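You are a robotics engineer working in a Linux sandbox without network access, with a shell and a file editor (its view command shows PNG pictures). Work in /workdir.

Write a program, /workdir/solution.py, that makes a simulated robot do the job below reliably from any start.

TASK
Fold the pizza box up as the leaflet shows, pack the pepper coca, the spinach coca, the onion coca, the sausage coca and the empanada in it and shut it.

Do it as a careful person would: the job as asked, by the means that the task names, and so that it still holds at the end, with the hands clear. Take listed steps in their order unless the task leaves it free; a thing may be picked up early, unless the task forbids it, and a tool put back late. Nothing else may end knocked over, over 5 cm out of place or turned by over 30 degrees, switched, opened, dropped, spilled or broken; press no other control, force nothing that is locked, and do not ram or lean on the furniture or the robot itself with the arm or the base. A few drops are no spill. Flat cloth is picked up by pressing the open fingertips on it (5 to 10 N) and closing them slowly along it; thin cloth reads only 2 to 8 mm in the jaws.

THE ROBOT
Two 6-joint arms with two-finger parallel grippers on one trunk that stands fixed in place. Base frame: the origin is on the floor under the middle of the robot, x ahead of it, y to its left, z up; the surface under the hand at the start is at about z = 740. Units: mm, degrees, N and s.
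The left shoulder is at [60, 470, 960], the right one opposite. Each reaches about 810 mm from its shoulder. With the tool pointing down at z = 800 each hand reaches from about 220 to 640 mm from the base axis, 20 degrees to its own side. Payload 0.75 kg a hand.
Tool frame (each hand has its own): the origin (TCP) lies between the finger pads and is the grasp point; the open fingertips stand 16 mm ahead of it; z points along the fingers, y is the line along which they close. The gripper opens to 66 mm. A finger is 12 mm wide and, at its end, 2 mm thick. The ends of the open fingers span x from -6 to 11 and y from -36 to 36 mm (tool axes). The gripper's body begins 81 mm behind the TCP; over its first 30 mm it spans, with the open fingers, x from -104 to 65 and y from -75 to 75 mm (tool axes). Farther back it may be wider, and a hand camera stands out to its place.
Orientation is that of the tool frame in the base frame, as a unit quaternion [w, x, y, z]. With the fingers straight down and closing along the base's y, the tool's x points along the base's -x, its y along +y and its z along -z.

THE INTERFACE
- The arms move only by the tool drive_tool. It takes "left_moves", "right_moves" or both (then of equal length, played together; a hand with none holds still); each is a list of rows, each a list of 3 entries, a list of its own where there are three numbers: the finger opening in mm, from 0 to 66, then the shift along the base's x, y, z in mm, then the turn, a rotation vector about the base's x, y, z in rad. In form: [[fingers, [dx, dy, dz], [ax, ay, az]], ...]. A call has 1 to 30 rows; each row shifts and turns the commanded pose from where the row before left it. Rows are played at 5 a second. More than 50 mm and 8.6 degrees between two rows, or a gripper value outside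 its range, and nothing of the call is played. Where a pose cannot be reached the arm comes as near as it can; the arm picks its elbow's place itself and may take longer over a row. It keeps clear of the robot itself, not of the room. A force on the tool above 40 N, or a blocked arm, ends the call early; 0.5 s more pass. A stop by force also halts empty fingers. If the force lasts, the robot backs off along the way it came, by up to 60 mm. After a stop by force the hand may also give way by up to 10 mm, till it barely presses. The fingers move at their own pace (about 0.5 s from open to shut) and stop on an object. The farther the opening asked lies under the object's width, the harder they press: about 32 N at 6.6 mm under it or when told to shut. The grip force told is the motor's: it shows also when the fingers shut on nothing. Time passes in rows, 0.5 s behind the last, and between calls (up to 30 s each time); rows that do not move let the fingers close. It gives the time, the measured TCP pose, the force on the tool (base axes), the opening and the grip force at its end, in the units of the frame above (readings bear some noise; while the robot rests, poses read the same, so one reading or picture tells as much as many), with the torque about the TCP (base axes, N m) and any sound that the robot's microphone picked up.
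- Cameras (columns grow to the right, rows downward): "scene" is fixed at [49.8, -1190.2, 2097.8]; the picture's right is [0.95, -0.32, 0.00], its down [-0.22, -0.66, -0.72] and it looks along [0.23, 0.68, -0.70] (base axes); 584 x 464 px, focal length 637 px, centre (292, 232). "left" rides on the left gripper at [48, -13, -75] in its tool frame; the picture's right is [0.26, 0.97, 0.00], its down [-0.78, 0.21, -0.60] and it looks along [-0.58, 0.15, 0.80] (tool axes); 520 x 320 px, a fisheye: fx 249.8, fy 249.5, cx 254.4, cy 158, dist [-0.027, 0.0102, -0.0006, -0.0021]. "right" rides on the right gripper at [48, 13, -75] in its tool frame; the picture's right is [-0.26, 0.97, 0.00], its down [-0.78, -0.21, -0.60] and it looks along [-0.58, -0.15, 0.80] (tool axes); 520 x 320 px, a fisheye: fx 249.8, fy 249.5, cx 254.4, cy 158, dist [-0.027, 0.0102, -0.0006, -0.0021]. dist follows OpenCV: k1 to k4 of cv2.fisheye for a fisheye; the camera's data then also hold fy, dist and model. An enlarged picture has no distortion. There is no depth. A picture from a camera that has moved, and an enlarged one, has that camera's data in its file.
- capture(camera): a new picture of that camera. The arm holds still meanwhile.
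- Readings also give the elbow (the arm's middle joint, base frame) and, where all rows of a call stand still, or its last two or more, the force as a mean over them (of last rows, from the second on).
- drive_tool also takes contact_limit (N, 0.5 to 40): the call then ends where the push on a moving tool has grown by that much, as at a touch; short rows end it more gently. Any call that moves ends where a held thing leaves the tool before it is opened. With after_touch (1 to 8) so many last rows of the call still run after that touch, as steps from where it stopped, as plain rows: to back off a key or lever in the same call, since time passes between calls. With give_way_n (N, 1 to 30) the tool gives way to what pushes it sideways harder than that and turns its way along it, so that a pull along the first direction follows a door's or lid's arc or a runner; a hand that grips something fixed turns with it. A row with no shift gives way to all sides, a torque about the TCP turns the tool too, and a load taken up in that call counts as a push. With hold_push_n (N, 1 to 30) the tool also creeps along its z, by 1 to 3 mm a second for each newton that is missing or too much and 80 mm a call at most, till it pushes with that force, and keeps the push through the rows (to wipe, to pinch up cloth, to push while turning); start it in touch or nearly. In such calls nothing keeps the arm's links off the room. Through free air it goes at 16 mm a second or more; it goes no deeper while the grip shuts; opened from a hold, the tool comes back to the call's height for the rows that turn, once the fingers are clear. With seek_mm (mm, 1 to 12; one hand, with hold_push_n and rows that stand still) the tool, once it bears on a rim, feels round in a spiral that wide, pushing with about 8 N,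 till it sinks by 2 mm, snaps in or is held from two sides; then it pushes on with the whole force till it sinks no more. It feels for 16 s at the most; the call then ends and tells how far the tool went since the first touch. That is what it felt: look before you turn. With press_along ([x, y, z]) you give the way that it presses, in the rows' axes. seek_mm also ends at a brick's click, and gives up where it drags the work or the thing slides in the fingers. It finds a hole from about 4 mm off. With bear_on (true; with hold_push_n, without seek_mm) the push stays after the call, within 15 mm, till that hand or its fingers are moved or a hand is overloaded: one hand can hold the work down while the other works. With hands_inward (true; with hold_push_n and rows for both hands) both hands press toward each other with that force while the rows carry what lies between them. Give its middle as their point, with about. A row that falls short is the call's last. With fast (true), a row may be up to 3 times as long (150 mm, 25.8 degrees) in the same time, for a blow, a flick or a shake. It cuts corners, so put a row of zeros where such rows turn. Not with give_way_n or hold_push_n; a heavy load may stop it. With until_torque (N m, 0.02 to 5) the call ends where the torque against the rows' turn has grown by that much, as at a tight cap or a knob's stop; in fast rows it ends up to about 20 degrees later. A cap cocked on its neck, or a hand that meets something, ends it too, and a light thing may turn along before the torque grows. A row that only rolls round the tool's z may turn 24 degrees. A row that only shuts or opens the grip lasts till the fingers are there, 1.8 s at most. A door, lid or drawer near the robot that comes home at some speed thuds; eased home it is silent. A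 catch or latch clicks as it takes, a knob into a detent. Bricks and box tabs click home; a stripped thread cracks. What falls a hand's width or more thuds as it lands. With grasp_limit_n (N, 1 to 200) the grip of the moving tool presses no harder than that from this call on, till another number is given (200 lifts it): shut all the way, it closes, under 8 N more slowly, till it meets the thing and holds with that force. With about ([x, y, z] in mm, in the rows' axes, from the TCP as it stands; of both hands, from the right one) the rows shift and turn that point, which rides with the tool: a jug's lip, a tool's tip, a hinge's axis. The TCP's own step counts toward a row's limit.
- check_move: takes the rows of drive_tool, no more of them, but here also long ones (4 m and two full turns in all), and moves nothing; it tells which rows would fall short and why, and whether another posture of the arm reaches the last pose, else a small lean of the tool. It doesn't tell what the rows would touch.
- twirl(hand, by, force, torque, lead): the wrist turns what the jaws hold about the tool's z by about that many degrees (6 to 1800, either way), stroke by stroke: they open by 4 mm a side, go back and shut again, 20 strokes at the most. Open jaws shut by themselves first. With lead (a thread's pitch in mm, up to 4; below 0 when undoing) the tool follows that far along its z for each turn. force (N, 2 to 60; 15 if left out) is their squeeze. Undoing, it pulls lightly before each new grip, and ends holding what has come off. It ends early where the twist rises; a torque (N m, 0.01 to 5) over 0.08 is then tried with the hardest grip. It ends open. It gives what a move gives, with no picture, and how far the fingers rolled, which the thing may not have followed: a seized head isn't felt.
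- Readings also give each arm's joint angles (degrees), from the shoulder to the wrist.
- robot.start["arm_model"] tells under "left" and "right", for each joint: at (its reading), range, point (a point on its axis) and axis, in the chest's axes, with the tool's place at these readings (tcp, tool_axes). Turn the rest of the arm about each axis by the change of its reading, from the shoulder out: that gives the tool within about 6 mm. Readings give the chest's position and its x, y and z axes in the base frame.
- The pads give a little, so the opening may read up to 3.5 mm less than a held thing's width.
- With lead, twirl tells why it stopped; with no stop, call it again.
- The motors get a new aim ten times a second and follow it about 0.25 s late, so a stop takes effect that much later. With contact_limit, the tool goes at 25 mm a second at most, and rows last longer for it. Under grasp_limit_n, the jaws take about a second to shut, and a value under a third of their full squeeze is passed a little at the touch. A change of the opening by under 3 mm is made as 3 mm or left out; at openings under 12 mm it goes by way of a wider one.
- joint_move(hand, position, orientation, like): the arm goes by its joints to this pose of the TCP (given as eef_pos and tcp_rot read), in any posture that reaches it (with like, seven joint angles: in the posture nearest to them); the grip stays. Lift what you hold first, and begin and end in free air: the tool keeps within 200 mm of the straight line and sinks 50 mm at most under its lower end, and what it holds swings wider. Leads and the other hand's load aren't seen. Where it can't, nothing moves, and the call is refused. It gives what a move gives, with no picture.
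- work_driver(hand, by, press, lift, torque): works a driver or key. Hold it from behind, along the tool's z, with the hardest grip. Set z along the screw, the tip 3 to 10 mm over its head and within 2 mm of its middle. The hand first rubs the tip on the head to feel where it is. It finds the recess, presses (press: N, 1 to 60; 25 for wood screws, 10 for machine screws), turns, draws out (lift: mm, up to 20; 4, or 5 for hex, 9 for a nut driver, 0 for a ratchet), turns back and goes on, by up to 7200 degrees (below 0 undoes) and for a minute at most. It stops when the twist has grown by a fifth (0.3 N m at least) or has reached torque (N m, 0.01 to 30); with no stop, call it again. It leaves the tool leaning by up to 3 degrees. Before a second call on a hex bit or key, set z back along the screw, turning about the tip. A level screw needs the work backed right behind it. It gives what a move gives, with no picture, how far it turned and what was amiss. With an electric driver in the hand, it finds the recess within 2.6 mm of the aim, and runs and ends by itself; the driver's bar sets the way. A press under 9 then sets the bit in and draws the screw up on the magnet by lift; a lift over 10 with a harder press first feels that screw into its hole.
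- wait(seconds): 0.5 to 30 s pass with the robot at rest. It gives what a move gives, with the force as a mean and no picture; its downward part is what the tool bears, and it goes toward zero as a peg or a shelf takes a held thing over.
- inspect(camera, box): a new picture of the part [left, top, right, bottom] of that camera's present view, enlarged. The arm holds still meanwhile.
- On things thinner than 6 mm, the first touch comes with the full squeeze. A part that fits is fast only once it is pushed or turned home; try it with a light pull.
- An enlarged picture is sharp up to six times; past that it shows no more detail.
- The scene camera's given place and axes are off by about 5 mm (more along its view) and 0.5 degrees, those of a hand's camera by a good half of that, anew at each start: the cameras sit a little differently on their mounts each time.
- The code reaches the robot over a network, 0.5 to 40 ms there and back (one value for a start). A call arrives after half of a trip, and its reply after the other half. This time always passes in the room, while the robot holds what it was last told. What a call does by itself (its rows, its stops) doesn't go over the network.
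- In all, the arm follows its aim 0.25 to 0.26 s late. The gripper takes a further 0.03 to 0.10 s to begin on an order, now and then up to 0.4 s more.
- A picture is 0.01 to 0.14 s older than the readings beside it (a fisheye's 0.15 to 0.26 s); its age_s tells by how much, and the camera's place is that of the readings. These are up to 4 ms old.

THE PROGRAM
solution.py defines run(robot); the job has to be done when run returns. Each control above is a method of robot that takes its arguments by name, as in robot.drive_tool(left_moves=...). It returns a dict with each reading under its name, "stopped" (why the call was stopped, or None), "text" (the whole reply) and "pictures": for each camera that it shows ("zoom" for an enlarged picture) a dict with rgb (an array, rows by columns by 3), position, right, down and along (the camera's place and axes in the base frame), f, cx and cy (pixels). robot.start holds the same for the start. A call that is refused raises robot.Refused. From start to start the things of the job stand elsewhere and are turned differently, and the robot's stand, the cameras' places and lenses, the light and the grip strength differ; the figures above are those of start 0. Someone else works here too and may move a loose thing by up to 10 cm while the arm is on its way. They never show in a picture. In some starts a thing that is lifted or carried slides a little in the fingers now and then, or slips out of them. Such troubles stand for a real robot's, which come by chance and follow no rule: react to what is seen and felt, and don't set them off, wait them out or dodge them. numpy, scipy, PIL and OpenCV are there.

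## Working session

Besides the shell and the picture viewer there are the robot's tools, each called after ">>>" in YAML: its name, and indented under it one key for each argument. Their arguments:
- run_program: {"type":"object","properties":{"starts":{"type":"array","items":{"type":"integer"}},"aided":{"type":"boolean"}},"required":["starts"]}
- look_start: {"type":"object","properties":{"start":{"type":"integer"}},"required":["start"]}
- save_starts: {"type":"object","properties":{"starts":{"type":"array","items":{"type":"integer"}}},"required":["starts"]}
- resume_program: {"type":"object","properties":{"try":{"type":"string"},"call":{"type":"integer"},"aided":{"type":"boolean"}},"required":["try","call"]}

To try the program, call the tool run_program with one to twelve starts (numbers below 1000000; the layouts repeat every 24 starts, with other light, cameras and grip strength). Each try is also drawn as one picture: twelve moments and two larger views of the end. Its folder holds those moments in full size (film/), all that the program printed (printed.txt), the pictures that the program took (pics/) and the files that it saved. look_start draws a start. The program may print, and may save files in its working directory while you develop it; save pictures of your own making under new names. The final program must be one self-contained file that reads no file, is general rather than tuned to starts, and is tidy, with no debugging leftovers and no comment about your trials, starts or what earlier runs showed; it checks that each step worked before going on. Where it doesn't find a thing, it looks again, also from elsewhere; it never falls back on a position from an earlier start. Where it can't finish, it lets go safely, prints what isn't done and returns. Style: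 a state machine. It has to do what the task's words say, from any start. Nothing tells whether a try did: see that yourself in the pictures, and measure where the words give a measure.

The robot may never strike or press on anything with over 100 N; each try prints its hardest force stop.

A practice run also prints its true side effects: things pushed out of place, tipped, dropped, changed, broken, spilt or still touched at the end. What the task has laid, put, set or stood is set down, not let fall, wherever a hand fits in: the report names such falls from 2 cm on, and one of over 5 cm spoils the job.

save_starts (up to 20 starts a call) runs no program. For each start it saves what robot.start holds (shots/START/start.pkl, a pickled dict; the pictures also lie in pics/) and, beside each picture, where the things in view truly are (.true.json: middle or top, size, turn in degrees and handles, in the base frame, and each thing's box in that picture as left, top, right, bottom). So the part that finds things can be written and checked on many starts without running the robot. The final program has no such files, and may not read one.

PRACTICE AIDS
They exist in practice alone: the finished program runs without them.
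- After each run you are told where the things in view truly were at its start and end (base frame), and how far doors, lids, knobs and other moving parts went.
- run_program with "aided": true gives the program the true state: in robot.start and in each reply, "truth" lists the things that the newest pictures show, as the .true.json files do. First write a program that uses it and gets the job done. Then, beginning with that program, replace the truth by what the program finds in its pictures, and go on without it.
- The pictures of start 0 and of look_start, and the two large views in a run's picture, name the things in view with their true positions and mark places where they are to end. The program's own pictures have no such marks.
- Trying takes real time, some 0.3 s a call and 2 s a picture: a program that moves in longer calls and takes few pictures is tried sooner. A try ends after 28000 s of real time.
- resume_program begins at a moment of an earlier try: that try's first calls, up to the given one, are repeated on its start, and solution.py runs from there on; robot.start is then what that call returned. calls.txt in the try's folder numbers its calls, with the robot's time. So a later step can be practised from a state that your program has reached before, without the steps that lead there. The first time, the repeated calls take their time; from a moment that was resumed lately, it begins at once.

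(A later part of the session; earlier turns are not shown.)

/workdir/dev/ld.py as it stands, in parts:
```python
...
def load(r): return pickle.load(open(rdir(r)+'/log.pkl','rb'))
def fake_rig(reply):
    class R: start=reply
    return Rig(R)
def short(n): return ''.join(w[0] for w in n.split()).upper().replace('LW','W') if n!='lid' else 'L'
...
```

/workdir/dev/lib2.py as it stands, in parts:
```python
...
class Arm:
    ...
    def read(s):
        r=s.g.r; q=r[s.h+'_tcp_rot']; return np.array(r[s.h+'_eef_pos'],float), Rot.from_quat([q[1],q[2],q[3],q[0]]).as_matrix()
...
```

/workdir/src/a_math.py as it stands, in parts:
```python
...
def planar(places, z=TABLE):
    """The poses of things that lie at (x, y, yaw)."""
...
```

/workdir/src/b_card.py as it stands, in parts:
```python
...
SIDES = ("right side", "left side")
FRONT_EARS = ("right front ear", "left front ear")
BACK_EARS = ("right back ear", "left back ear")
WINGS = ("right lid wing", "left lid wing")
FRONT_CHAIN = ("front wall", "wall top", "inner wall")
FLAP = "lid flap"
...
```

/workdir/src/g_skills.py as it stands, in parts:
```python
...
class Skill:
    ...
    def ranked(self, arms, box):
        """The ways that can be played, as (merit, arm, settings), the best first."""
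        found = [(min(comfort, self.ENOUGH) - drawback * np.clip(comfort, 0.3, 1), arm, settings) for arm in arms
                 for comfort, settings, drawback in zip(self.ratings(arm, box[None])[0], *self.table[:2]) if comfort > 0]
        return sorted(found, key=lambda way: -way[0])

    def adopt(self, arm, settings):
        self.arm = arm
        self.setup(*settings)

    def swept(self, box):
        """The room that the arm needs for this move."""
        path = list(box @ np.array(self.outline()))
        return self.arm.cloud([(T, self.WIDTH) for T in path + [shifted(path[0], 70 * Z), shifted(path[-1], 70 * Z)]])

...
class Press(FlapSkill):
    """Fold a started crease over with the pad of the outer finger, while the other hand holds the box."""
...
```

```bash
cd /workdir; cat src/h_front.py src/i_lid.py
```

```text
# ---------------------------------------------------------------- the front

def ray(degrees):
    """The way in which a panel of the front points when it is bent so far in all."""
    return Z * sin(degrees) - Y * cos(degrees)


class Front(Skill):
    """Raise the front wall, roll the inner wall over it and squeeze the two together.

    The other hand first lifts the box, so that a finger gets under the card. Then it holds a side upright,
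    which makes that side's ear a stop for the wall.
    """
    WIDTH, LIFT, SIDE_HELD = 60.0, 45.0, 92.0
    HINGE = np.array([0, -91.5, THICKNESS / 2])
    RAISING = ((12, 90), (25, 86), (40, 84), (55, 84), (70, 84), (85, 84))
    LEAVING = ((70, 84), (55, 84), (42, 84), (45, 125))
    # the wall's angle, the bend above it, and the push on the inner wall
    ROLLING = ((30, 0, 0), (45, 0, 0), (60, 0, 0), (75, 3, 0), (88, 8, 2), (90, 25, 3), (90, 42, 3), (90, 55, 4))
    # the bend above the wall, the tool's lean, the push, the squeeze, and how far along the inner wall
    CLOSING = ((70, 33, 3, 0, 40), (85, 25, 4, 0, 40), (100, 15, 4, 0, 40), (112, 8, 4, 0, 40), (124, 3, 4, 1, 40),
               (136, 0, 3, 2, 42), (148, 0, 3, 2, 44), (158, 0, 1, 3, 45))

    def __init__(self, rig, angles=None):
        super().__init__(rig, angles)
        self.wall = self.angles.get("front wall", 0)
        self.bend = self.angles.get("wall top", 0) + self.angles.get("inner wall", 0)
        self.helpers = [Grip(rig, (50, 25), angles=angles)]

    def ways(self):
        for u, flip in product((0, -25, 25), (1, -1)):
            yield abs(u) / 60, u, flip

    def setup(self, u, flip):
        self.hinge, self.flip = self.HINGE + X * u, flip

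    def finger_at(self, offset, tipped, width, finger):
        """The pose with the fingertip nearer the lid (1) or the other one (-1) at an offset from the wall's crease."""
        return tip_at(self.hinge + offset, attitude(lean(Y, tipped), Y * self.flip), finger * self.flip * width / 2)

    def under(self, offset):
        return self.finger_at(offset, 35, self.WIDTH, -1)

    @staticmethod
    def on_inner_wall(wall, bend, along):
        return WALL * ray(wall) + 6.5 * ray(wall + min(0.6 * bend, 90)) + along * ray(wall + bend) + 2 * ray(wall + bend - 90)

    def rolling(self, wall, bend, push):
        T = self.finger_at(self.on_inner_wall(wall, bend, 40), 36, self.WIDTH, 1)
        return T, self.WIDTH, -push * ray(wall + bend - 90)

    def closing(self, bend, tipped, push, squeeze, along):
        offset = self.on_inner_wall(90, bend, along)
        width = (offset[1] + THICKNESS / 2) / cos(tipped)
        return self.finger_at(offset, tipped, width, 1), width - squeeze, 2 * Y * (push > 1) - push * Z

    def outline(self):
        raising = [self.under(-120 * Y + 2.5 * Z), self.under(84 * ray(85)), self.under(125 * ray(45))]
        rolling = [self.rolling(*self.ROLLING[k])[0] for k in (0, 4, 7)] + [self.closing(*row)[0] for row in self.CLOSING[1::3]]
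        return raising + rolling if self.wall < 22 else rolling

    def run(self):
        (holder,) = self.helpers
        if self.wall < 22:
            self.raise_wall(holder)
        else:
            holder.take()
            self.hold_upright(holder)
        self.roll()
        self.squeeze()
        self.arm.glide(RELAX, Step(width=50), STILL, STILL, Step(shifted(self.arm.aim, 80 * Z)))
        holder.let_go()

    def hold_upright(self, holder):
        holder.arm.move(self.step(holder.at()), Step(force=-8 * Z), self.step(holder.at(self.SIDE_HELD), None, -14 * Z), pace=12)

    def expect(self, wall, top, inner, doubt):
        for name, angle, spread in zip(FRONT_CHAIN, (wall, top, inner), (doubt, 2, 1.3 * doubt)):
            self.tracker.assume_angle(name, angle, spread)

    def raise_wall(self, holder):
        arm = self.arm
        holder.take()
        self.sight(self.under(-125 * Y + 70 * Z))
        self.hover(self.under(-120 * Y + 12.5 * Z))
        arm.move(self.step(self.under(-118 * Y + 2.5 * Z)), pace=6)
        self.expect(20, 3, 3, 20)
        self.tracker.loosen(3, 1.5, SIDES + FRONT_EARS, 3)
        holder.arm.move(self.step(shifted(holder.at(), self.LIFT * Z)), STILL, pace=12)
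        arm.move(self.step(self.under(-93 * Y + 2.5 * Z)), STILL, pace=8)
        self.hold_upright(holder)
        arm.move(*(self.step(self.under(reach * ray(angle))) for angle, reach in self.RAISING + self.LEAVING), pace=12)
        self.expect(34, 3, 3, 8)
        self.sight(shifted(self.rolling(30, 0, 0)[0], 60 * Z - 25 * Y))
        self.wall = self.rig.angles["front wall"]
        if self.wall < 22:
            raise Stopped("the front wall has not come up")

    def roll(self):
        arm = self.arm
        rows = [self.rolling(*row) for row in self.ROLLING if row[1] > self.bend or self.bend < 15 and row[0] > self.wall]
        rows += [self.closing(*row) for row in self.CLOSING if row[0] > self.bend + 10]
        first = self.rolling(self.wall, self.bend, 0)[0]
        off = 20 * ray(self.wall + self.bend - 90)
        self.fly(shifted(first, off + 40 * Z))
        self.hover(shifted(first, off))
        self.expect(70, 55, 50, 25)
        arm.move(self.step(first), *(self.step(*row) for row in rows), STILL, pace=12, late=True, grasp_limit_n=200)

    def squeeze(self):
        """Scrape the tabs along the base into their slots, with the outer finger set on the wall anew each time."""
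        arm = self.arm
        for push, lift in ((0, 0), (0, 0), (-4, 0), (-4, 3), (-8, 3), (-8, 6), (-12, 6)):
            T = self.finger_at(8.5 * Z - THICKNESS / 2 * Y, 0, arm.width, -1)
            arm.move(self.step(T, 0, push * Y + lift * Z), STILL, STILL, pace=5)
            if arm.width < 11:
                return self.expect(90, 80, 99, 10)
        return self.expect(55, 55, 35, 20)


class PressTop(Skill):
    """Press the rolled front down, which drives its tabs home."""
    WIDTH = 0.0

    def ways(self):
        for heading, tipped in product(range(0, 360, 30), (8, 20)):
            yield tipped / 40, heading, tipped

    def setup(self, heading, tipped):
        self.pressing = tip_at(np.array([0, -87.5, 55]), leaning(turn(Z, heading)[:, 0], tipped), x=7.0)

    def outline(self):
        return [self.pressing]

    def run(self):
        self.sight(shifted(self.pressing, 70 * Z), 40)
        self.hover(shifted(self.pressing, 8 * Z), 0)
        self.arm.move(self.step(self.pressing), Step(force=-12 * Z), STILL, Step(force=-22 * Z), STILL, pace=4)
        self.tracker.loosen(2, 1, ["front wall", "inner wall"], 3)
        self.lift_off()


# ---------------------------------------------------------------- the lid

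class RaiseLid(Skill):
    """Bend the back wall up by lifting the lid at a wing, while the other hand holds the base down."""
    WIDTH, GOAL, SECONDS = 30.0, 60.0, 30

    def __init__(self, rig, angles=None):
        super().__init__(rig, angles)
        self.start = self.angles.get("back wall", 0)
        self.helpers = [Hold(rig, grid((0, -40, 40), (15, -10, 40)), angles=angles)]

    def ways(self):
        for name, flip, tipped in product(WINGS, (1, -1), (0, -15, 15)):
            yield abs(tipped) / 50, name, flip, tipped

    def setup(self, name, flip, tipped):
        self.name, self.flip, self.tipped = name, flip, tipped

    def at(self, angle):
        """The hand stays about upright while the wing turns between its fingers."""
        wing, bent = PANELS[self.name], self.angles[self.name]
        spot = placed(panel_poses({"back wall": angle, self.name: bent})[self.name], wing.crease + 25 * wing.out + 10 * Y)
        R = panel_poses({"back wall": 0.1 * angle, self.name: bent})[self.name][:3, :3]
        return tip_at(spot, R @ attitude(Y * sin(self.tipped) - wing.out * cos(self.tipped), Z * self.flip))

    def outline(self):
        return [self.at(angle) for angle in np.linspace(self.start, self.GOAL, 4)]

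    def run(self):
        rig, arm, (holder,) = self.rig, self.arm, self.helpers
        holder.take()
        self.sight(backed(self.at(self.start), 75), 40)
        self.angles = rig.angles
        self.hover(backed(self.at(self.start), 30), self.WIDTH)
        arm.move(self.step(self.at(self.start)), pace=10)
        arm.move(Step(width=0), STILL, grasp_limit_n=200)
        rest = springback(self.GOAL) - 3
        self.tracker.loosen(3, 1.5, [self.name], 3)
        self.tracker.assume_angle("back wall", rest, 9)
        self.tracker.assume_angle("lid", 0, 4)
        arm.move(*(self.step(self.at(angle)) for angle in np.linspace(self.start, self.GOAL, 13)[1:]), STILL)
        rig.wait(self.SECONDS)
        arm.move(*(self.step(self.at(angle)) for angle in np.linspace(self.GOAL, rest, 8)[1:]))
        arm.glide(Step(width=40), STILL, self.step(backed(self.at(rest), 80)), pace=30)
        holder.lift_off()


class Brace(Skill):
    """Hold the box by pressing on the top of its front, from ahead of it so that the lid can come down."""
    WIDTH = 45.0

    def ways(self):
        return [(0, 45), (0.1, 50), (0.2, 40)]

    def setup(self, tipped):
        self.pressing = tip_at(np.array([0, -89, 54]), leaning(Y, tipped), x=7.7)

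    def outline(self):
        return [self.pressing]

    def take(self):
        self.sight(shifted(self.pressing, 70 * Z))
        self.hover(shifted(self.pressing, 8 * Z))
        self.arm.move(self.step(self.pressing), Step(force=-8 * Z), pace=4)
        self.arm.holding = True


class Tuck(Skill):
    """Bend the flap in with the pad of one finger and lead it down behind the front, then press the lid shut."""
    BERTH = 10
    # the lid's angle and the flap's
    PATH = ((70, 66), (70, 72), (71, 78), (71, 84), (72, 90), (72, 95), (72, 100), (72, 104), (75, 104), (78, 104), (80, 103))

    def ways(self):
        for flip, tipped in product((1, -1), (12, 18)):
            yield tipped / 40, flip, tipped

    def setup(self, flip, tipped):
        self.flip, self.rotation = flip, attitude(lean(Y, tipped), Y * flip)

    def front_finger_at(self, point):
        return tip_at(point, self.rotation, -self.flip * OPEN / 2)

    def at(self, lid, flap, off=0.0):
        T = panel_poses({"back wall": 89, "lid": lid, FLAP: flap})[FLAP]
        return self.front_finger_at(placed(T, PANELS[FLAP].crease + 23 * Y - (THICKNESS / 2 + off) * Z))

    def on_lid(self):
        return self.front_finger_at(np.array([0, -66, 54]))

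    def outline(self):
        return [self.at(62, 60, 30), self.at(*self.PATH[-1]), self.on_lid()]

    def taken_by(self, main, box):
        return main.arm.cloud([(box @ main.backstop, main.WIDTH)])

    def take(self):
        """Come over from the front's top and take the lid's spring on the flap."""
        arm, lid, flap = self.arm, self.rig.angles["lid"], self.rig.angles[FLAP]
        here, ahead = inverse(self.rig.box) @ arm.aim, shifted(self.at(lid, flap, 30), 20 * Z)
        arm.glide(RELAX, self.step(shifted(here, 15 * Z - 10 * Y)), self.step(shifted(here, 25 * Z - 55 * Y)),
                  self.step(pose(ahead[:3, 3] - 85 * Y, here[:3, :3]), OPEN), pace=30)
        arm.glide(*arm.route(self.rig.box @ shifted(ahead, -30 * Y)), pace=30)
        self.rig.look(arm)
        lid, self.rest = self.rig.angles["lid"], self.rig.angles[FLAP]
        self.hover(self.at(lid, self.rest, 18))
        arm.move(self.step(self.at(lid, self.rest)), self.step(self.at(max(lid + 4, 66), self.rest + 5), None, -Z), pace=5)

    def run(self):
        rig, arm = self.rig, self.arm
        pushes = [0.08 * max(flap - self.rest, 0) for _, flap in self.PATH]
        for row, push in zip(self.PATH, pushes):
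            rig.move({arm: [self.step(self.at(*row), None, push * Y - 2 * Z)], arm.other: [self.step(force=-push * Y)]}, 5)
        here = inverse(rig.box) @ arm.aim
        rig.move({arm: [RELAX, self.step(shifted(here, 5 * Z - 15 * Y)), self.step(shifted(here, 60 * Z - 15 * Y))],
                  arm.other: [RELAX]}, 10)
        arm.glide(self.step(shifted(self.on_lid(), 55 * Z)), pace=30)
        arm.move(self.step(self.on_lid(), None, -3 * Z), Step(force=-10 * Z), pace=6)
        rig.wait(30)
        self.lift_off()


class Shut(Skill):
    """Swing the lid over with one hand, which then backs the box while the other one tucks the flap in."""
    WIDTH, HANDED_OVER = 45.0, 58.0

    def __init__(self, rig, angles=None):
        super().__init__(rig, angles)
        self.wall, self.lid = self.angles.get("back wall", 0), self.angles.get("lid", 0)
        self.helpers = [Brace(rig, angles), Tuck(rig, angles)]

    def ways(self):
        return [(0, 55), (0.1, 60), (0.2, 65), (0.2, 50)]

    def setup(self, tipped):
        self.rotation = leaning(-Y, tipped)
        self.backstop = tip_at(np.array([0, 94, 42]), self.rotation, x=-2.6)

    def at(self, wall, lid, along, off=0.0):
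        T = panel_poses({"back wall": wall, "lid": lid})["lid"]
        return tip_at(placed(T, PANELS["lid"].crease + along * Y - (THICKNESS / 2 + off) * Z), self.rotation)

    def path(self):
        """The poses and pushes that first raise the back wall and then bend the lid over."""
        first = np.interp(self.wall + self.lid, (40, 90), (160, 80))
        rows = [(self.at(wall, self.lid, min(first, np.interp(wall, (35, 50, 62, 76, 90), (160, 150, 130, 100, 80)))), -1.5 * Y)
                for wall in np.linspace(self.wall, 90, 8)]
        return rows + [(self.at(90, lid, 80 + lid / 5), -1.5 * Y - (lid > 40) * Z)
                       for lid in np.linspace(self.lid, self.HANDED_OVER, 7)[1:]]

    def approach(self):
        return self.at(self.wall, self.lid, np.interp(self.wall + self.lid, (40, 90), (160, 80)), 30)

    def outline(self):
        return [shifted(self.approach(), 50 * Y)] + [T for T, _ in self.path()[1::3]] + [self.backstop]

    def run(self):
        rig, arm, (brace, tuck) = self.rig, self.arm, self.helpers
        brace.take()
        self.fly(shifted(self.approach(), 90 * Y + 20 * Z))
        self.hover(self.approach())
        for name, angle in (("back wall", 60), ("lid", 30)):
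            self.tracker.assume_angle(name, angle, 25)
        arm.move(*(self.step(T, None, push) for T, push in self.path()), STILL, pace=15)
        self.tracker.loosen(2, 0.7, [FLAP], 3)
        self.tracker.assume_angle("back wall", 90, 1)
        self.tracker.assume_angle("lid", self.HANDED_OVER + 6, 5)
        tuck.take()
        here = inverse(rig.box) @ arm.aim
        arm.glide(RELAX, self.step(shifted(here, 30 * Z + 10 * Y)), self.step(shifted(self.backstop, 70 * Z + 40 * Y)),
                  self.step(shifted(self.backstop, 25 * Y)), pace=30)
        self.hover(shifted(self.backstop, 6 * Y))
        arm.move(self.step(self.backstop), pace=3)
        self.tracker.loosen(5, 2)
        for name, angle, doubt in (("back wall", 70, 18), ("lid", 70, 22), (FLAP, 70, 12)):
            self.tracker.assume_angle(name, angle, doubt)
        tuck.run()
        arm.glide(self.step(shifted(self.backstop, 40 * Y + 30 * Z)))
```

```bash
cd /workdir; cat src/d_vision.py; cat dev/shim.py; cat b.sh p.sh
```

```text
# ---------------------------------------------------------------- seeing the box

def sample(image, pixels):
    return ndimage.map_coordinates(image, [pixels[..., 1], pixels[..., 0]], order=1, mode="nearest")


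def parabola_peak(profiles, index):
    """The fraction by which each profile's peak lies beside its highest sample."""
    a, b, c = (profiles[np.arange(len(index)), index + k] for k in (-1, 0, 1))
    return np.clip(0.5 * (a - c) / np.minimum(a - 2 * b + c, -1e-6), -1, 1)


class Picture:
    """A picture with its lens, and a mask of where it shows the room and not the robot."""

    def __init__(self, data, arm=None):
        self.rgb, self.arm = np.asarray(data["rgb"]), arm
        self.lens = {key: data.get(key) for key in ("f", "fy", "cx", "cy", "dist")}
        self.fisheye = data.get("model") == "fisheye"
        left, _, right = np.linalg.svd(np.c_[data["right"], data["down"], data["along"]])
        self.pose = pose(data["position"], left @ right)
        if arm:
            self.joints, self.mount = arm.read_joints(), inverse(arm.read_pose()) @ self.pose
        self.pixel = 1 / data["f"]
        self.clear = np.zeros(self.rgb.shape[:2], np.uint8)
        self.clear[3:-3, 3:-3] = 1
        if self.fisheye:
            rows, columns = np.indices(self.clear.shape)
            self.clear[np.hypot(columns - data["cx"], rows - data["cy"]) > 245] = 0
        smooth = cv2.GaussianBlur(self.rgb.astype(np.float32), (0, 0), 0.6)
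        self.white = np.maximum(smooth[..., 2] - 0.45 * smooth[..., 0], 0)
        self.scale = cv2.dilate(self.white, np.ones((7, 7), np.uint8)) + 0.3 * np.percentile(self.white, 95) + 3

    def project(self, points):
        """The pixels of points given in the camera's frame."""
        lens = self.lens
        if self.fisheye:
            radius = length(points[..., :2]) + 1e-9
            angle = np.minimum(np.arctan2(radius, points[..., 2]), 1.4)
            gain = angle * np.polyval([*lens["dist"][::-1], 1], angle ** 2) / radius
        else:
            gain = 1 / np.maximum(points[..., 2], 1e-3)
        focal = [lens["f"], lens["fy"] or lens["f"]]
        return points[..., :2] * gain[..., None] * focal + [lens["cx"] - 0.5, lens["cy"] - 0.5]

    def cells(self, pixels):
        """The nearest row and column, held within the picture."""
        columns, rows = np.moveaxis(np.clip(np.rint(pixels), 0, np.array(self.clear.shape[::-1]) - 1).astype(int), -1, 0)
        return rows, columns

    def shows(self, pixels):
        return self.clear[self.cells(pixels)] > 0

    def hide(self, camera, parts):
        for part in parts:
            points = placed(inverse(camera), part)
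            points = points[points[:, 2] > 0.2 * length(points)]
            if len(points) > 2:
                hull = cv2.convexHull(np.rint(self.project(points)).astype(np.int32))
                cv2.fillConvexPoly(self.clear, hull, 0)
                cv2.polylines(self.clear, [hull], True, 0, 5)

    def edge_maps(self, slack):
        """For twelve directions, how surely the white ends that way within some pixels."""
        gx, gy = (cv2.Sobel(self.white, cv2.CV_32F, *order) / (4 * self.scale) for order in ((1, 0), (0, 1)))
        strength = np.clip((np.hypot(gx, gy) - 0.08) / 0.17, 0, 1) * self.clear
        way = bearing(-gy, -gx)
        disc = cv2.getStructuringElement(cv2.MORPH_ELLIPSE, (2 * slack - 1,) * 2)
        return np.array([cv2.GaussianBlur(cv2.dilate(strength * (abs(wrapped(way - 30 * k)) < 27), disc), (0, 0), slack / 2)
                         for k in range(12)])

    def find_edges(self, rays, across, reach):
        """How many pixels beside each ray the white ends, and whether it does so clearly."""
        steps = np.arange(-reach - 1.5, reach + 1.6, 0.5)
        pixels = self.project(rays[:, None] + across[:, None] * (steps * self.pixel)[:, None])
        white = sample(self.white, pixels)
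        drop = (white[:, :-4] - white[:, 4:]) / sample(self.scale, pixels[:, 2:-2])
        steps, inner = steps[2:-2], drop[:, 1:-1]
        peaks = (inner >= drop[:, :-2]) & (inner > drop[:, 2:]) & (inner > 0.13) & self.shows(pixels[:, 3:-3])
        best = (peaks * np.minimum(inner, 0.35) / (1 + (steps[1:-1] / reach) ** 2 * 2)).argmax(1)
        return steps[best + 1] + 0.5 * parabola_peak(drop, best + 1), peaks.any(1)


def finger_lines(width):
    """Points on the fingertips' outlines, the way along each line, and a point inside that finger."""
    a, b = np.array([7.7, width / 2, FINGERTIP]), np.array([-2.6, width / 2, FINGERTIP])
    lines = ((a + Y, np.array([0.2, 0.46, -1]) * 18, 8), (a, b - a, 6), (b, np.array([-0.32, 0.09, -1]) * 25, 8))
    one = np.array([(start + way * share, unit(way), (2.5, width / 2 + 2, 6))
                    for start, way, count in lines for share in np.linspace(0.2, 0.85, count)])
    return np.moveaxis(np.r_[one, one * [1, -1, 1]], 1, 0)


class Tracker:
    """A Kalman filter over each arm's joint offsets, camera mount and joint gains, the box's place and its creases."""
    PER_ARM = 18
    PLACE, ANGLES = slice(36, 39), slice(39, 39 + len(CREASES))
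    SIZE = ANGLES.stop
    PICTURE_DOUBT = np.r_[[0.4] * 3, [0.1] * 3, [0.4] * len(CREASES)]

    def __init__(self):
        self.x = np.zeros(self.SIZE)
        arm = [1.2, 1, 1, 2.5, 2, 1.5] + [3] * 3 + [0.3] * 3 + [0.006, 0.012, 0.012, 0.004, 0.006, 0.002]
        self.P = np.diag(np.array(arm * 2 + [300, 300, 90] + [0.2] * len(CREASES)) ** 2)

    def first(self, arm):
        return 0 if arm.name == "left" else self.PER_ARM

    def true_joints(self, arm, read, x=None):
        own = (self.x if x is None else x)[self.first(arm):]
        return read + own[:6] + own[12:18] * (read - arm.usual_joints)

    def motor_joints(self, arm, true):
        own = self.x[self.first(arm):]
        return arm.usual_joints + (true - own[:6] - arm.usual_joints) / (1 + own[12:18])

    @property
    def place(self):
        return self.x[self.PLACE].copy()

    @property
    def angles(self):
        return dict(zip(CREASES, self.x[self.ANGLES]))

    @property
    def doubts(self):
        return dict(zip(CREASES, np.sqrt(np.diag(self.P))[self.ANGLES]))

    @property
    def place_doubt(self):
        return np.sqrt(np.diag(self.P))[self.PLACE]

    def assume(self, index, value, doubt):
        self.P[index, :] = self.P[:, index] = 0
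        self.x[index], self.P[index, index] = value, doubt ** 2

    def assume_place(self, place, mm, degrees):
        for index, value, doubt in zip(np.r_[self.PLACE], place, (mm, mm, degrees)):
            self.assume(index, value, doubt)

    def assume_angle(self, crease, angle, doubt):
        self.assume(self.ANGLES.start + CREASES.index(crease), angle, doubt)

    def loosen(self, mm, degrees, creases=(), by=0.0):
        """The box may have moved by about so much, and some of its creases too."""
        doubt = np.r_[np.zeros(self.PLACE.start), mm, mm, degrees, [by * (name in creases) for name in CREASES]]
        self.P += np.diag(doubt ** 2)

    def camera(self, picture, x=None):
        """Where a picture was truly taken from."""
        if picture.arm is None:
            return picture.pose
        arm, mount = picture.arm, (self.x if x is None else x)[self.first(picture.arm):][6:12]
        return arm.linkage.pose(self.true_joints(arm, picture.joints, x)) @ nudged(picture.mount, mount)

    def fit_fingers(self, picture):
        """Find where the camera sits on the hand from the outlines of the fingertips."""
        arm = picture.arm
        span = slice(self.first(arm) + 6, self.first(arm) + 12)
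        mount = nudged(picture.mount, self.x[span])
        spread = self.P[span, span] + np.diag([0.25] * 3 + [0.06] * 3) ** 2
        points, along, inside = finger_lines(arm.width)
        image = cv2.GaussianBlur(picture.rgb.astype(np.float32).max(2), (0, 0), 0.7)

        def outline(change):
            at, ahead, within = picture.project(placed(inverse(nudged(mount, change)), [points, points + along, inside]))
            normal = unit((ahead - at)[:, ::-1] * [1, -1])
            return at, normal * np.sign(((at - within) * normal).sum(1))[:, None]

        change = np.zeros(6)
        if spread[0, 0] > 2:
            slides, logarithm, tries = grid(range(-26, 27), range(-26, 27))[:, None], np.log(image + 10), []
            for depth in np.arange(-7.5, 8, 2.5):
                at, normal = outline(np.r_[mount[:3, 2] * depth, 0, 0, 0])
                rise = sample(logarithm, at + slides + normal * 1.5) - sample(logarithm, at + slides - normal * 1.5)
                score = np.clip(rise, -0.5, 0.6).sum(1)
                tries.append((score.max(), *(-slides[score.argmax(), 0] * (105 - depth) * picture.pixel), depth))
            change[:3] = mount[:3, :3] @ max(tries)[1:]
        for reach in (4, 3, 2, 2):
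            at, normal = outline(change)
            steps = np.arange(-reach - 1, reach + 1.1, 0.5)
            profile = sample(image, at[:, None] + normal[:, None] * steps[:, None])
            rise = profile[:, 2:] - profile[:, :-2]
            best = rise[:, 1:-1].argmax(1) + 1
            error, clear = steps[best + 1] + 0.5 * parabola_peak(rise, best), rise[np.arange(len(at)), best] > 10
            J = np.stack([((outline(change + 0.1 * e)[0] - at) * normal).sum(1) / 0.1 for e in np.eye(6)], 1)
            weight = clear / (1 + (3 * error / reach) ** 2) ** 2 / 0.6 ** 2
            information = J.T @ (J * weight[:, None]) + inverse(spread)
            change += np.linalg.solve(information, J.T @ (weight * error) - inverse(spread) @ change)
        if (clear & (abs(error) < 1)).sum() > 24:
            gain = self.P[:, span] @ inverse(spread)
            self.x = self.x + gain @ change
            self.P = self.P - gain @ (spread - inverse(information)) @ gain.T

    def fit_box(self, picture):
        """Match the box's model to a picture. Tells whether it fitted."""
        fit, wrist = BoxFit(self, picture), self.first(picture.arm) + 3
        fit.search_place()
        fit.refine((4, 3) if self.P[wrist, wrist] < 0.3 else (12, 12, 9, 6, 4, 3))
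        fit.search_angles()
        fit.refine((4, 3, 2, 2))
        if fit.matched < 40 or fit.matched < 0.5 * fit.expected:
            return False
        self.x, self.P = fit.x[:self.SIZE], inverse(fit.information)[:self.SIZE, :self.SIZE]
        return True


class BoxFit:
    """One picture's match: a coarse search for the place and for doubtful creases, then a fine fit of all."""

    def __init__(self, tracker, picture):
        self.tracker, self.picture = tracker, picture
        self.prior = np.r_[tracker.x, np.zeros(len(tracker.PICTURE_DOUBT))]
        self.x = self.prior.copy()
        self.spread = np.diag(np.r_[np.zeros(tracker.SIZE), tracker.PICTURE_DOUBT ** 2])
        self.spread[:tracker.SIZE, :tracker.SIZE] = tracker.P
        self.information = inverse(self.spread)
        self.open = np.array([doubt > 2.5 for doubt in tracker.doubts.values()])
        self.matched = self.expected = 0

    def camera(self, x):
        """The camera's pose in the box's frame."""
        T = inverse(planar(x[Tracker.PLACE])) @ self.tracker.camera(self.picture, x)
        return nudged(T, x[Tracker.SIZE:][:6])

    def angles(self):
        return dict(zip(CREASES, self.x[Tracker.ANGLES] + self.x[Tracker.SIZE + 6:]))

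    def sensitivity(self):
        """How the camera's pose and the creases change with the state."""
        G, here, first = np.zeros((6 + len(CREASES), len(self.x))), self.camera(self.x), self.tracker.first(self.picture.arm)
        for k in np.r_[first:first + Tracker.PER_ARM, Tracker.PLACE]:
            G[:6, k] = difference(self.camera(self.x + 1e-3 * np.eye(len(self.x))[k]), here) / 1e-3
        G[6:, Tracker.ANGLES], G[:, Tracker.SIZE:] = np.eye(len(CREASES)), np.eye(len(G))
        return G

    def settled(self):
        """The samples that hang on no crease whose angle is still open."""
        return ~SOLID.turns_with[:, self.open].any(1)[SOLID.panels]

    def support(self, maps, camera, points, across):
        """How well the picture bears out each edge point, seen from a camera or from each of many."""
        view = inverse(camera)
        at = self.picture.project(placed(view, points))
        way = self.picture.project(placed(view, points + across)) - at
        heading = np.rint(bearing(way[..., 1], way[..., 0]) / 30).astype(int) % 12
        return (maps[(heading, *self.picture.cells(at))] - 0.3) * self.picture.shows(at)

    def search_place(self):
        camera = self.camera(self.x)
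        G = self.sensitivity()[:6]
        doubt = np.sqrt(np.diag(G @ self.spread @ G.T))
        mm, degrees = self.tracker.place_doubt[:2].max() + doubt[3:5].max() * camera[2, 3] / 57, doubt[5]
        points, across, _ = SOLID.edges(self.angles(), camera[:3, 3], self.picture.pixel, self.settled())
        if len(points) < 20:
            return
        pick = np.linspace(0, len(points) - 1, min(len(points), 160)).astype(int)
        best = np.zeros(3)
        reach = np.clip(3 * np.array([mm, mm, degrees]), [4, 4, 1.5], [110, 110, 24])
        for _ in range(2):
            slack = int(np.clip(reach[0] / 9 / (camera[2, 3] * self.picture.pixel), 2, 8))
            moves = best + grid(*(np.linspace(-r, r, n) for r, n in zip(reach, (17, 17, 11))))
            score = self.support(self.picture.edge_maps(slack), inverse(planar(moves, 0)) @ camera, points[pick], across[pick])
            best = moves[(score.sum(1) - 0.5 * ((moves / [mm + 1, mm + 1, degrees + 0.5]) ** 2).sum(1)).argmax()]
            reach = reach / 4
            if slack == 2:
                break
        self.x[Tracker.PLACE] += np.r_[(planar(self.x[Tracker.PLACE])[:2, :2] @ best[:2]), best[2]]

    def search_angles(self):
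        maps, camera = self.picture.edge_maps(2), self.camera(self.x)
        for k in np.flatnonzero(self.open):
            name, index = CREASES[k], Tracker.ANGLES.start + k
            self.open[k] = False
            among = SOLID.turns_with[SOLID.panels, k] & self.settled()
            doubt = np.sqrt(self.spread[index, index])
            tries = np.arange(-3 * doubt, 3 * doubt + 1, 0.7 if name in ("back wall", "lid") else 1.5)
            tries = tries[abs(self.prior[index] + tries - 65) < 125]
            scores = np.array([self.support(maps, camera, *SOLID.edges(
                {**self.angles(), name: self.prior[index] + off}, camera[:3, 3], self.picture.pixel, among)[:2]).sum()
                for off in tries])
            ranks = scores - 0.5 * (tries / doubt) ** 2
            best = ranks.argmax()
            rivals = ranks[abs(tries - tries[best]) > 12]
            if among.any() and scores[best] > 2 and ranks[best] > rivals.max(initial=-9) + 1:
                self.x[index] = self.prior[index] + tries[best]
            else:
                self.open[k] = True

    def refine(self, reaches):
        for reach in reaches:
            camera, angles, picture = self.camera(self.x), self.angles(), self.picture
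            points, across, index = SOLID.edges(angles, camera[:3, 3], picture.pixel, self.settled())
            keep = picture.shows(picture.project(placed(inverse(camera), points)))
            points, across, index = points[keep], across[keep], index[keep]
            sight = points - camera[:3, 3]
            span = length(sight) * picture.pixel
            error, found = picture.find_edges(unit(sight) @ camera[:3, :3], across @ camera[:3, :3], reach)
            hinges, axes = SOLID.crease_axes(angles)
            lever = (np.cross(axes, points[:, None] - hinges) * across[:, None]).sum(2) * SOLID.turns_with[SOLID.panels[index]]
            J = np.c_[-across, -np.radians(np.cross(sight, across)), np.radians(lever)] / span[:, None] @ self.sensitivity()
            doubt = 0.5 ** 2 + (SOLID.doubt[index] / span) ** 2
            change, slack = np.zeros(len(self.x)), inverse(self.spread)
            for scale in (reach / 2, reach / 3):
                weight = found / (1 + (error - J @ change) ** 2 / (scale ** 2 + doubt)) ** 2 / doubt / max(4, scale ** 2)
                self.information = J.T @ (J * weight[:, None]) + slack
                change = np.linalg.solve(self.information, J.T @ (weight * error) - slack @ (self.x - self.prior))
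            self.x += change
            self.matched, self.expected = (found & ((error - J @ change) ** 2 < 1 + doubt)).sum(), len(points)


# ======== development shim
import pickle as _pk, sys as _sys, time as _time, traceback as _tb, copy as _copy
np.set_printoptions(precision=1, suppress=True, linewidth=200)
_LOG = []; _MARKS = {}; _LOOKS = []; _TXT = []; _G = {'n': 0, 'T': {}, 'fresh': set()}
RESUME = None; UNTIL = None; PATCH = None
def _short(n): return ''.join(w[0] for w in n.split()).upper().replace('LW', 'W') if n != 'lid' else 'L'
def _where():
    f = _sys._getframe(2); out = []
    while f:
        n = f.f_code.co_name
        if n[0] not in '_<' and n not in ('move', 'glide', 'run', 'step'): out.append(f'{n}:{f.f_lineno}' if not out else n)
        if n == 'run': break
        f = f.f_back
    return '<'.join(out[:3])
def say(*a): _TXT.append(f"{_G['n']} " + ' '.join(map(str, a)))
def _truth():
    T = _G['T']; b = T.get('pizza box')
    return (np.r_[b['centre'][:2], b['yaw'], b['tilt']] if b else None), {n: t['now'] for n, t in T.items() if 'now' in t}, set(_G['fresh'])
class _Robot:
    def __init__(s, r): s.r = r; s.start = r.start; s.Refused = r.Refused; s._note(r.start)
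    def _note(s, r):
        tr = r.get('truth') or []
        for t in tr: _G['T'][t['name'].replace('pizza box ', '')] = t
        _G['fresh'] = {t['name'].replace('pizza box ', '') for t in tr}
    def __getattr__(s, name):
        def _call(**kw):
            w = _where(); _G['n'] += 1; t0 = _time.time(); r = getattr(s.r, name)(**kw); dt = _time.time() - t0; s._note(r); rig = _G['job'].rig
            if r.get('stopped'): say('STOP', w, r['stopped'][:90])
            if r.get('heard'): say('HEARD', w, r['heard'])
            for k in r:
                if ' hand out' in k: say('SHORT', w, k, str(r[k])[-70:])
            _LOG.append(dict(n=_G['n'], dt=dt, what=name, where=w, r={k: v for k, v in r.items() if k not in ('pictures', 'truth', 'text')}, truth=_truth(), x=rig.tracker.x.copy(),
                             foods={n: t for n, t in _G['T'].items() if n in _G['fresh'] and ('coca' in n or n == 'empanada')}))
            return r
        return _call
_move = Rig.move
def _move2(s, ways, *a, **k):
    try: return _move(s, ways, *a, **k)
    finally: _LOG[-1]['drive'] = {a.name: tuple(a.drive) for a in ways}
Rig.move = _move2
_fit = Tracker.fit_box
def _fit2(s, p):
    x0, P0 = s.x.copy(), s.P.copy(); t = _time.process_time(); ok = _fit(s, p)
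    if p.arm: _LOOKS.append(dict(n=p.n, arm=p.arm.name, joints=p.joints, mount=p.mount, clear=np.packbits(p.clear), x0=x0, P0=P0, x=s.x.copy(), sd=np.sqrt(np.diag(s.P)), ok=ok, truth=_truth(), t=_time.process_time() - t, where=_where()))
    if not ok: say('NOFIT', p.n, _where())
    return ok
Tracker.fit_box = _fit2
_pinit = Picture.__init__
def _pinit2(s, *a, **k): _pinit(s, *a, **k); s.n = _G['n']
Picture.__init__ = _pinit2
def _state(job):
    rig = job.rig
    return _copy.deepcopy(dict(x=rig.tracker.x, P=rig.tracker.P, arms=[(tuple(a.drive), a.bias) for a in rig.arms], room=rig.room.__dict__, T=_G['T'],
        job={k: v for k, v in job.__dict__.items() if k not in ('rig', 'tracker')}, reply={k: v for k, v in rig.reply.items() if k not in ('pictures',)}))
_step = Job.step
def _step2(s, state):
    _MARKS[_G['n']] = (state, _state(s))
    if UNTIL and UNTIL(s, state): return None
    try: nxt = _step(s, state)
    except Stopped as e: say('EXC', state, str(e)[:60]); raise
    b, A, fresh = _truth(); E = s.rig.angles; D = s.tracker.doubts; old = _G.get('E', {}); _G['E'] = E
    txt = ' '.join(f"{_short(n)}={E[n]:.0f}" + (f"~{D[n]:.0f}" if D[n] > 2 else '') + (f"({A[n]:.0f})" if n in A and abs(A[n] - E[n]) > 1.5 else '') for n in E
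                   if abs(E[n] - old.get(n, 0)) > 1.5 or n in fresh and abs(A[n] - E[n]) > 3)
    err = '' if b is None or abs(wrapped(s.tracker.place - b[:3])).max() < 3 else f' err{wrapped(s.tracker.place - b[:3]).round().astype(int)}'
    say(f"{state}>{nxt}", *s.tracker.place.round().astype(int), txt + err)
    return nxt
Job.step = _step2
def run(robot):
    t0 = _time.time(); r = _Robot(robot); job = _G['job'] = Job(r); state = 'survey'
    try:
        if robot.start.get('time', 0) > 0.5:
            _MARKS.update({k: v for k, v in _pk.load(open(f'/workdir/runs/{RESUME[0]}/marks.pkl', 'rb')).items() if k <= RESUME[1]}); state, m = _MARKS[RESUME[1]]; m = _copy.deepcopy(m); _G['n'] = RESUME[1]
            rig = job.rig; rig.tracker.x, rig.tracker.P, rig.reply = m['x'], m['P'], m['reply']; rig.room.__dict__.update(m['room']); job.__dict__.update(m['job']); _G['T'] = {**m['T'], **_G['T']}; _G['E'] = rig.angles
            for a, (d, b) in zip(rig.arms, m['arms']): a.drive, a.bias = Drive(*d), b
            if len(RESUME) > 2: state = RESUME[2]
        if PATCH: PATCH(job)
        job.run(state)
    except Exception: say('CRASH', _tb.format_exc()[-700:])
    say(f'end real {_time.time() - t0:.0f}s cpu {_time.process_time():.0f}s sim {job.rig.reply["time"]:.0f}s')
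    _pk.dump((_LOG, _LOOKS), open('log.pkl', 'wb')); _pk.dump(_MARKS, open('marks.pkl', 'wb')); open('say.txt', 'w').write('\n'.join(_TXT) + '\n'); print(' ' * 1700)
cd /workdir; cat src/*.py dev/shim.py > solution.py; for l in "$@"; do echo "$l" >> solution.py; done; python3 -m py_compile solution.py
R=$(ls -d /workdir/runs/* | tail -${2:-1}); for r in $R; do echo "# $(basename $r)"; sed 's/  */ /g;s/\[ /[/g' $r/say.txt | cut -c1-170 | tail -${1:-60}; done
```

```bash
cd /workdir; cat dev/fake.py; cat dev/ed.py dev/ld.py; time python3 dev/fake.py 21 v 2>&1 | tail -30 | cut -c1-160
```

```text
"offline dry run: ideal arms, no pictures; creases follow the priors"
import sys,pickle,time; st=int(sys.argv[1]); src=open('/workdir/solution.py').read(); exec(src)
import json,os; os.chdir('/tmp'); T={}
for c in ('scene','left','right'):
    for t in json.load(open(f'/workdir/shots/{st}/pics/000_{c}.true.json'))['things']: T[t['name']]=t
class Fake:
    class Refused(Exception): pass
    def __init__(s): s.start=pickle.load(open(f'/workdir/shots/{st}/start.pkl','rb')); s.r={k:v for k,v in s.start.items() if k!='pictures'}
    def drive_tool(s,**kw):
        r=dict(s.r)
        for h in('left','right'):
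            rows=kw.get(h+'_moves')
            if not rows: continue
            assert len(rows)<=30; p=np.array(r[h+'_eef_pos']); R=Rotation.from_quat(np.roll(r[h+'_tcp_rot'],-1))
            for w,d,a in rows: assert 0<=w<=66 and length(d)<50 and length(a)<.15; p=p+d; R=Rotation.from_rotvec(a)*R
            r[h+'_eef_pos']=p; r[h+'_tcp_rot']=np.roll(R.as_quat(),1); r[h+'_width']=max(w,3); r[h+'_grip_force']=10; r[h+'_contact_force']=[0,0,30]; r['time']+=len(rows)/5
        s.r=r; return r
    def wait(s,seconds): return s.r
JOINT_STIFFNESS*=1e4; JOINT_FRICTION*=0
def survey(s):
    b=T['pizza box']; s.tracker.assume_place([*b['centre'][:2],b['yaw']],1,.1); p=Picture(s.rig.robot.start['pictures']['scene']); s.rig.room.chart([(p,p.pose)],s.rig.box); s.rig.room.boards=[]
    for names,size in ((('pepper coca','spinach coca','onion coca'),(265,100)),(('sausage coca','empanada'),(180,100))):
        F=[np.array(T[n]['centre']) for n in names if n in T]
        if len(F)==len(names): d=F[-1]-F[0]; s.rig.room.boards.append((np.r_[np.mean(F,0)[:2],bearing(d[1],d[0])],size))
    s.rig.room.update(); return 'fold_sides'
Job.survey=survey
def look(s,arm):
    s.tracker.P[36:,36:]=np.eye(17)*.01; return True
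Rig.look=look
def after(cls,f):
    old=cls.run
    def run(s):
        say(cls.__name__,getattr(s,'name',''),s.arm.name,round(float(s.rig.comfort(s.arm,s.rig.box@np.array(s.outline()))),1)) if V else 0; old(s)
        for n,a in f(s).items(): s.tracker.assume_angle(n,a,.1)
    cls.run=run
V=len(sys.argv)>2
after(Pry,lambda s:{s.name:17}); after(Press,lambda s:{s.name:springback(s.goal)+8*(s.seconds>0)}); after(Twist,lambda s:{s.name:springback(s.goal)-4+5*(s.seconds>0)})
after(Front,lambda s:{'front wall':90,'wall top':80,'inner wall':99}); after(PressTop,lambda s:{}); after(RaiseLid,lambda s:{}); after(Grip,lambda s:{}); after(Shut,lambda s:{'back wall':89,'lid':92})
if os.path.exists('/workdir/dev/fake2.py'): exec(open('/workdir/dev/fake2.py').read())
_p=print; print=lambda *a:0; run(Fake()); last=None; out=[]
for l in _TXT:
    w=l.split()
    if V: _p(l)
    elif '>' in w[1] and 'CRASH' not in l:
        if w[2:5]!=last: out.append(f"{w[1].split('>')[0].replace('fold_','')}({','.join(w[2:5])})"); last=w[2:5]
    elif not V: out.append(l.strip().split('\n')[-1][-100:])
_p(st,*out)
def edit(f,*pairs):
    f='/workdir/'+f; s=open(f).read()
    for a,b in pairs:
        assert s.count(a)==1,(f,a,s.count(a))
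        s=s.replace(a,b)
    open(f,'w').write(s)
def between(f,a,b,new):
    f='/workdir/'+f; s=open(f).read(); i=s.index(a); j=s.index(b,i) if b else len(s); open(f,'w').write(s[:i]+new+s[j:])
import pickle,glob,json,sys,time
exec(''.join(open(f).read() for f in sorted(glob.glob('/workdir/src/*.py'))))
np.set_printoptions(precision=1,suppress=True,linewidth=200)
def rdir(r): return sorted(glob.glob(f'/workdir/runs/{r}*'))[-1] if not r.startswith('/') else r
def load(r): return pickle.load(open(rdir(r)+'/log.pkl','rb'))
def fake_rig(reply):
    class R: start=reply
    return Rig(R)
def short(n): return ''.join(w[0] for w in n.split()).upper().replace('LW','W') if n!='lid' else 'L'
def picfiles(r): return sorted(glob.glob(rdir(r)+'/pics/*.png'))
def picdata(f):
    d=json.load(open(f[:-4]+'.json')); d=d.get('camera',d) if isinstance(d.get('camera'),dict) else d; d['rgb']=cv2.imread(f)[...,::-1].copy(); return d
def pictures(r):
    "all looks of a run as (record, Picture); also the pictures that were not fitted, by file"
    L,K=load(r); rig=fake_rig(pickle.load(open('/workdir/shots/0/start.pkl','rb'))); out=[]
    F=[(f,np.array(json.load(open(f[:-4]+'.json'))['position'])) for f in picfiles(r)]
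    for k in K:
        arm=rig.arms[k['arm']=='right']; pos=(arm.linkage.pose(k['joints'])@k['mount'])[:3,3]
        c=[f for f,p in F if length(p-pos)<.06 and k['arm'] in f[-10:]]
        if not c: continue
        f=min(c,key=lambda f:abs(int(f.split('/')[-1].split('_')[0])-k['n']*1.2)); p=Picture(picdata(f),arm); p.joints,p.mount=k['joints'],k['mount']; p.clear=np.unpackbits(k['clear']).reshape(p.clear.shape); p.file=f; out.append((k,p))
    return out
def overlay(p,tr,scale=1):
    im=p.rgb[...,::-1].copy(); im[p.clear==0]//=2; cam=inverse(planar(tr.place))@tr.camera(p); im=cv2.resize(im,None,fx=scale,fy=scale,interpolation=cv2.INTER_CUBIC)
    pts,ac,ix=SOLID.edges(tr.angles,cam[:3,3],p.pixel); px=p.project(placed(inverse(cam),pts)); e,f=p.find_edges(unit(pts-cam[:3,3])@cam[:3,:3],ac@cam[:3,:3],2)
    for q,ok,s in zip(px,f&(abs(e)<1.1),p.shows(px)):
        if s: cv2.circle(im,tuple(np.rint(((q+.5)*scale-.5)*16).astype(int)),12,(0,255,0) if ok else (0,0,255),-1,cv2.LINE_AA,4)
    return im
def tracker_at(x,P=None):
    t=Tracker(); t.x=x.copy()
    if P is not None: t.P=P.copy()
    return t
def mont(ims,cols,f='/workdir/view/m.png'):
    ims=list(ims); ims+=[ims[0]*0]*(-len(ims)%cols); cv2.imwrite(f,np.vstack([np.hstack(ims[i:i+cols]) for i in range(0,len(ims),cols)]))
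55 Twist left front ear left 1.4
66 fold_ears>fold_ears 376 18 171 LFE=83
66 Twist right back ear right 0.5
78 fold_ears>fold_ears 376 18 171 RBE=96
78 Twist left back ear right 1.3
89 fold_ears>fold_ears 376 18 171 LBE=96
89 fold_ears>fold_front 376 18 171 
89 Grip right side left 1.4
98 fold_front>fold_front 340 -20 188 
98 Front  left 1.0
117 fold_front>fold_front 340 -20 188 FW=90 WT=80 IW=99
117 fold_front>lock_front 340 -20 188 
117 PressTop  left 3.7
122 lock_front>fold_wings 340 -20 188 
122 Pry right lid wing right 2.0
132 fold_wings>fold_wings 340 -20 188 RW=17
132 Pry left lid wing right 0.4
143 fold_wings>fold_wings 340 -20 188 LW=17
143 CRASH Traceback (most recent call last):
  File "<string>", line 2220, in run
  File "<string>", line 1946, in run
  File "<string>", line 2202, in _step2
  File "<string>", line 1952, in step
  File "<string>", line 2121, in fold_wings
  File "<string>", line 2086, in fold_flaps
  File "<string>", line 2030, in perform
Stuck: there is no place for folding the right lid wing

143 end real 8s cpu 8s sim 248s
21
real	0m8.227s
user	0m7.927s
sys	0m0.322s
```

```bash
cd /workdir; cat > dev/t_hold.py <<'E'
exec(open('dev/ld.py').read())
rig=fake_rig(pickle.load(open('shots/21/start.pkl','rb')))
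tray=dict.fromkeys(SIDES+FRONT_EARS+BACK_EARS+FRONT_CHAIN,90)
for name,ang in ((WINGS[0],{**tray,WINGS[0]:17,WINGS[1]:17}),(WINGS[1],{**tray,WINGS[0]:95,WINGS[1]:17}),(FLAP,{**tray,WINGS[0]:95,WINGS[1]:95,FLAP:12}),(SIDES[0],{SIDES[0]:88,SIDES[1]:92}),(SIDES[1],{SIDES[0]:92,SIDES[1]:12}),(WINGS[0],{**tray,WINGS[0]:88,WINGS[1]:95})):
  for pl in ((340,-20,180),(370,100,180),(370,150,170),(370,50,195)):
    box=planar(pl); p=Press(rig,name,150 if name!=FLAP else 108,angles=ang); h=p.helpers[0]; out=[]
    for arm in rig.arms:
        ways=p.ranked([arm],box); hw=h.ranked([arm.other],box); res=[]
        for m,_,s in ways[:6]:
            p.adopt(arm,s); tk=cKDTree(p.swept(box)); g=[]
            for m2,_,s2 in hw[:200]:
                h.adopt(arm.other,s2); g.append(tk.query(h.swept(box)[::3],distance_upper_bound=60)[0].min())
            g=np.minimum(g,60); res.append(f'{max(g[:60],default=-1):.0f}/{max(g,default=-1):.0f}')
        out.append(f'{arm.name[0]} {len(ways)} {len(hw)} {" ".join(res)}')
    print(short(name),pl,' | '.join(out))
E
time python3 dev/t_hold.py
```

```text
RW (340, -20, 180) l 0 341  | r 0 0 
RW (370, 100, 180) l 0 351  | r 0 42 
RW (370, 150, 170) l 0 352  | r 0 148 
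RW (370, 50, 195) l 0 357  | r 30 4 5/5 4/4 4/4 10/10 2/2 3/3
LW (340, -20, 180) l 0 275  | r 30 0 -1/-1 -1/-1 -1/-1 -1/-1 -1/-1 -1/-1
LW (370, 100, 180) l 0 278  | r 28 25 15/15 13/13 10/10 6/6 28/28 24/24
LW (370, 150, 170) l 0 290  | r 28 107 9/15 11/13 6/10 3/6 14/28 13/24
LW (370, 50, 195) l 0 277  | r 14 3 38/38 36/36 28/28 28/28 49/49 31/31
LF (340, -20, 180) l 0 203  | r 6 0 -1/-1 -1/-1 -1/-1 -1/-1 -1/-1 -1/-1
LF (370, 100, 180) l 0 215  | r 26 24 16/16 37/37 23/23 47/47 46/46 26/26
LF (370, 150, 170) l 0 224  | r 24 95 6/14 7/16 14/29 12/37 7/32 6/23
LF (370, 50, 195) l 0 215  | r 14 3 16/16 37/37 11/11 9/9 47/47 15/15
RS (340, -20, 180) l 0 153  | r 0 130 
RS (370, 100, 180) l 19 51 19/19 13/13 35/35 25/25 4/4 60/60 | r 8 180 4/35 19/60 8/47 3/33 24/60 15/58
RS (370, 150, 170) l 24 28 37/37 19/19 60/60 35/35 25/25 60/60 | r 1 185 15/58
RS (370, 50, 195) l 12 86 7/19 3/13 18/23 2/4 4/14 18/33 | r 20 162 3/21 3/38 4/35 9/60 3/24 19/60
LS (340, -20, 180) l 3 197 17/60 5/60 4/58 | r 8 161 20/60 8/44 24/60 13/58 28/60 5/33
LS (370, 100, 180) l 17 57 34/34 60/60 24/24 60/60 60/60 45/45 | r 0 238 
LS (370, 150, 170) l 22 30 21/21 34/34 60/60 38/38 24/24 60/60 | r 0 255 
LS (370, 50, 195) l 15 95 24/35 45/60 14/20 42/60 60/60 37/47 | r 0 214 
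RW (340, -20, 180) l 0 214  | r 0 0 
RW (370, 100, 180) l 1 226 5/14 | r 25 26 14/14 26/26 6/6 20/20 28/28 4/4
RW (370, 150, 170) l 0 234  | r 0 103 
RW (370, 50, 195) l 0 230  | r 30 3 5/5 3/3 4/4 10/10 2/2 3/3
real	0m26.790s
user	0m26.493s
sys	0m0.109s
```

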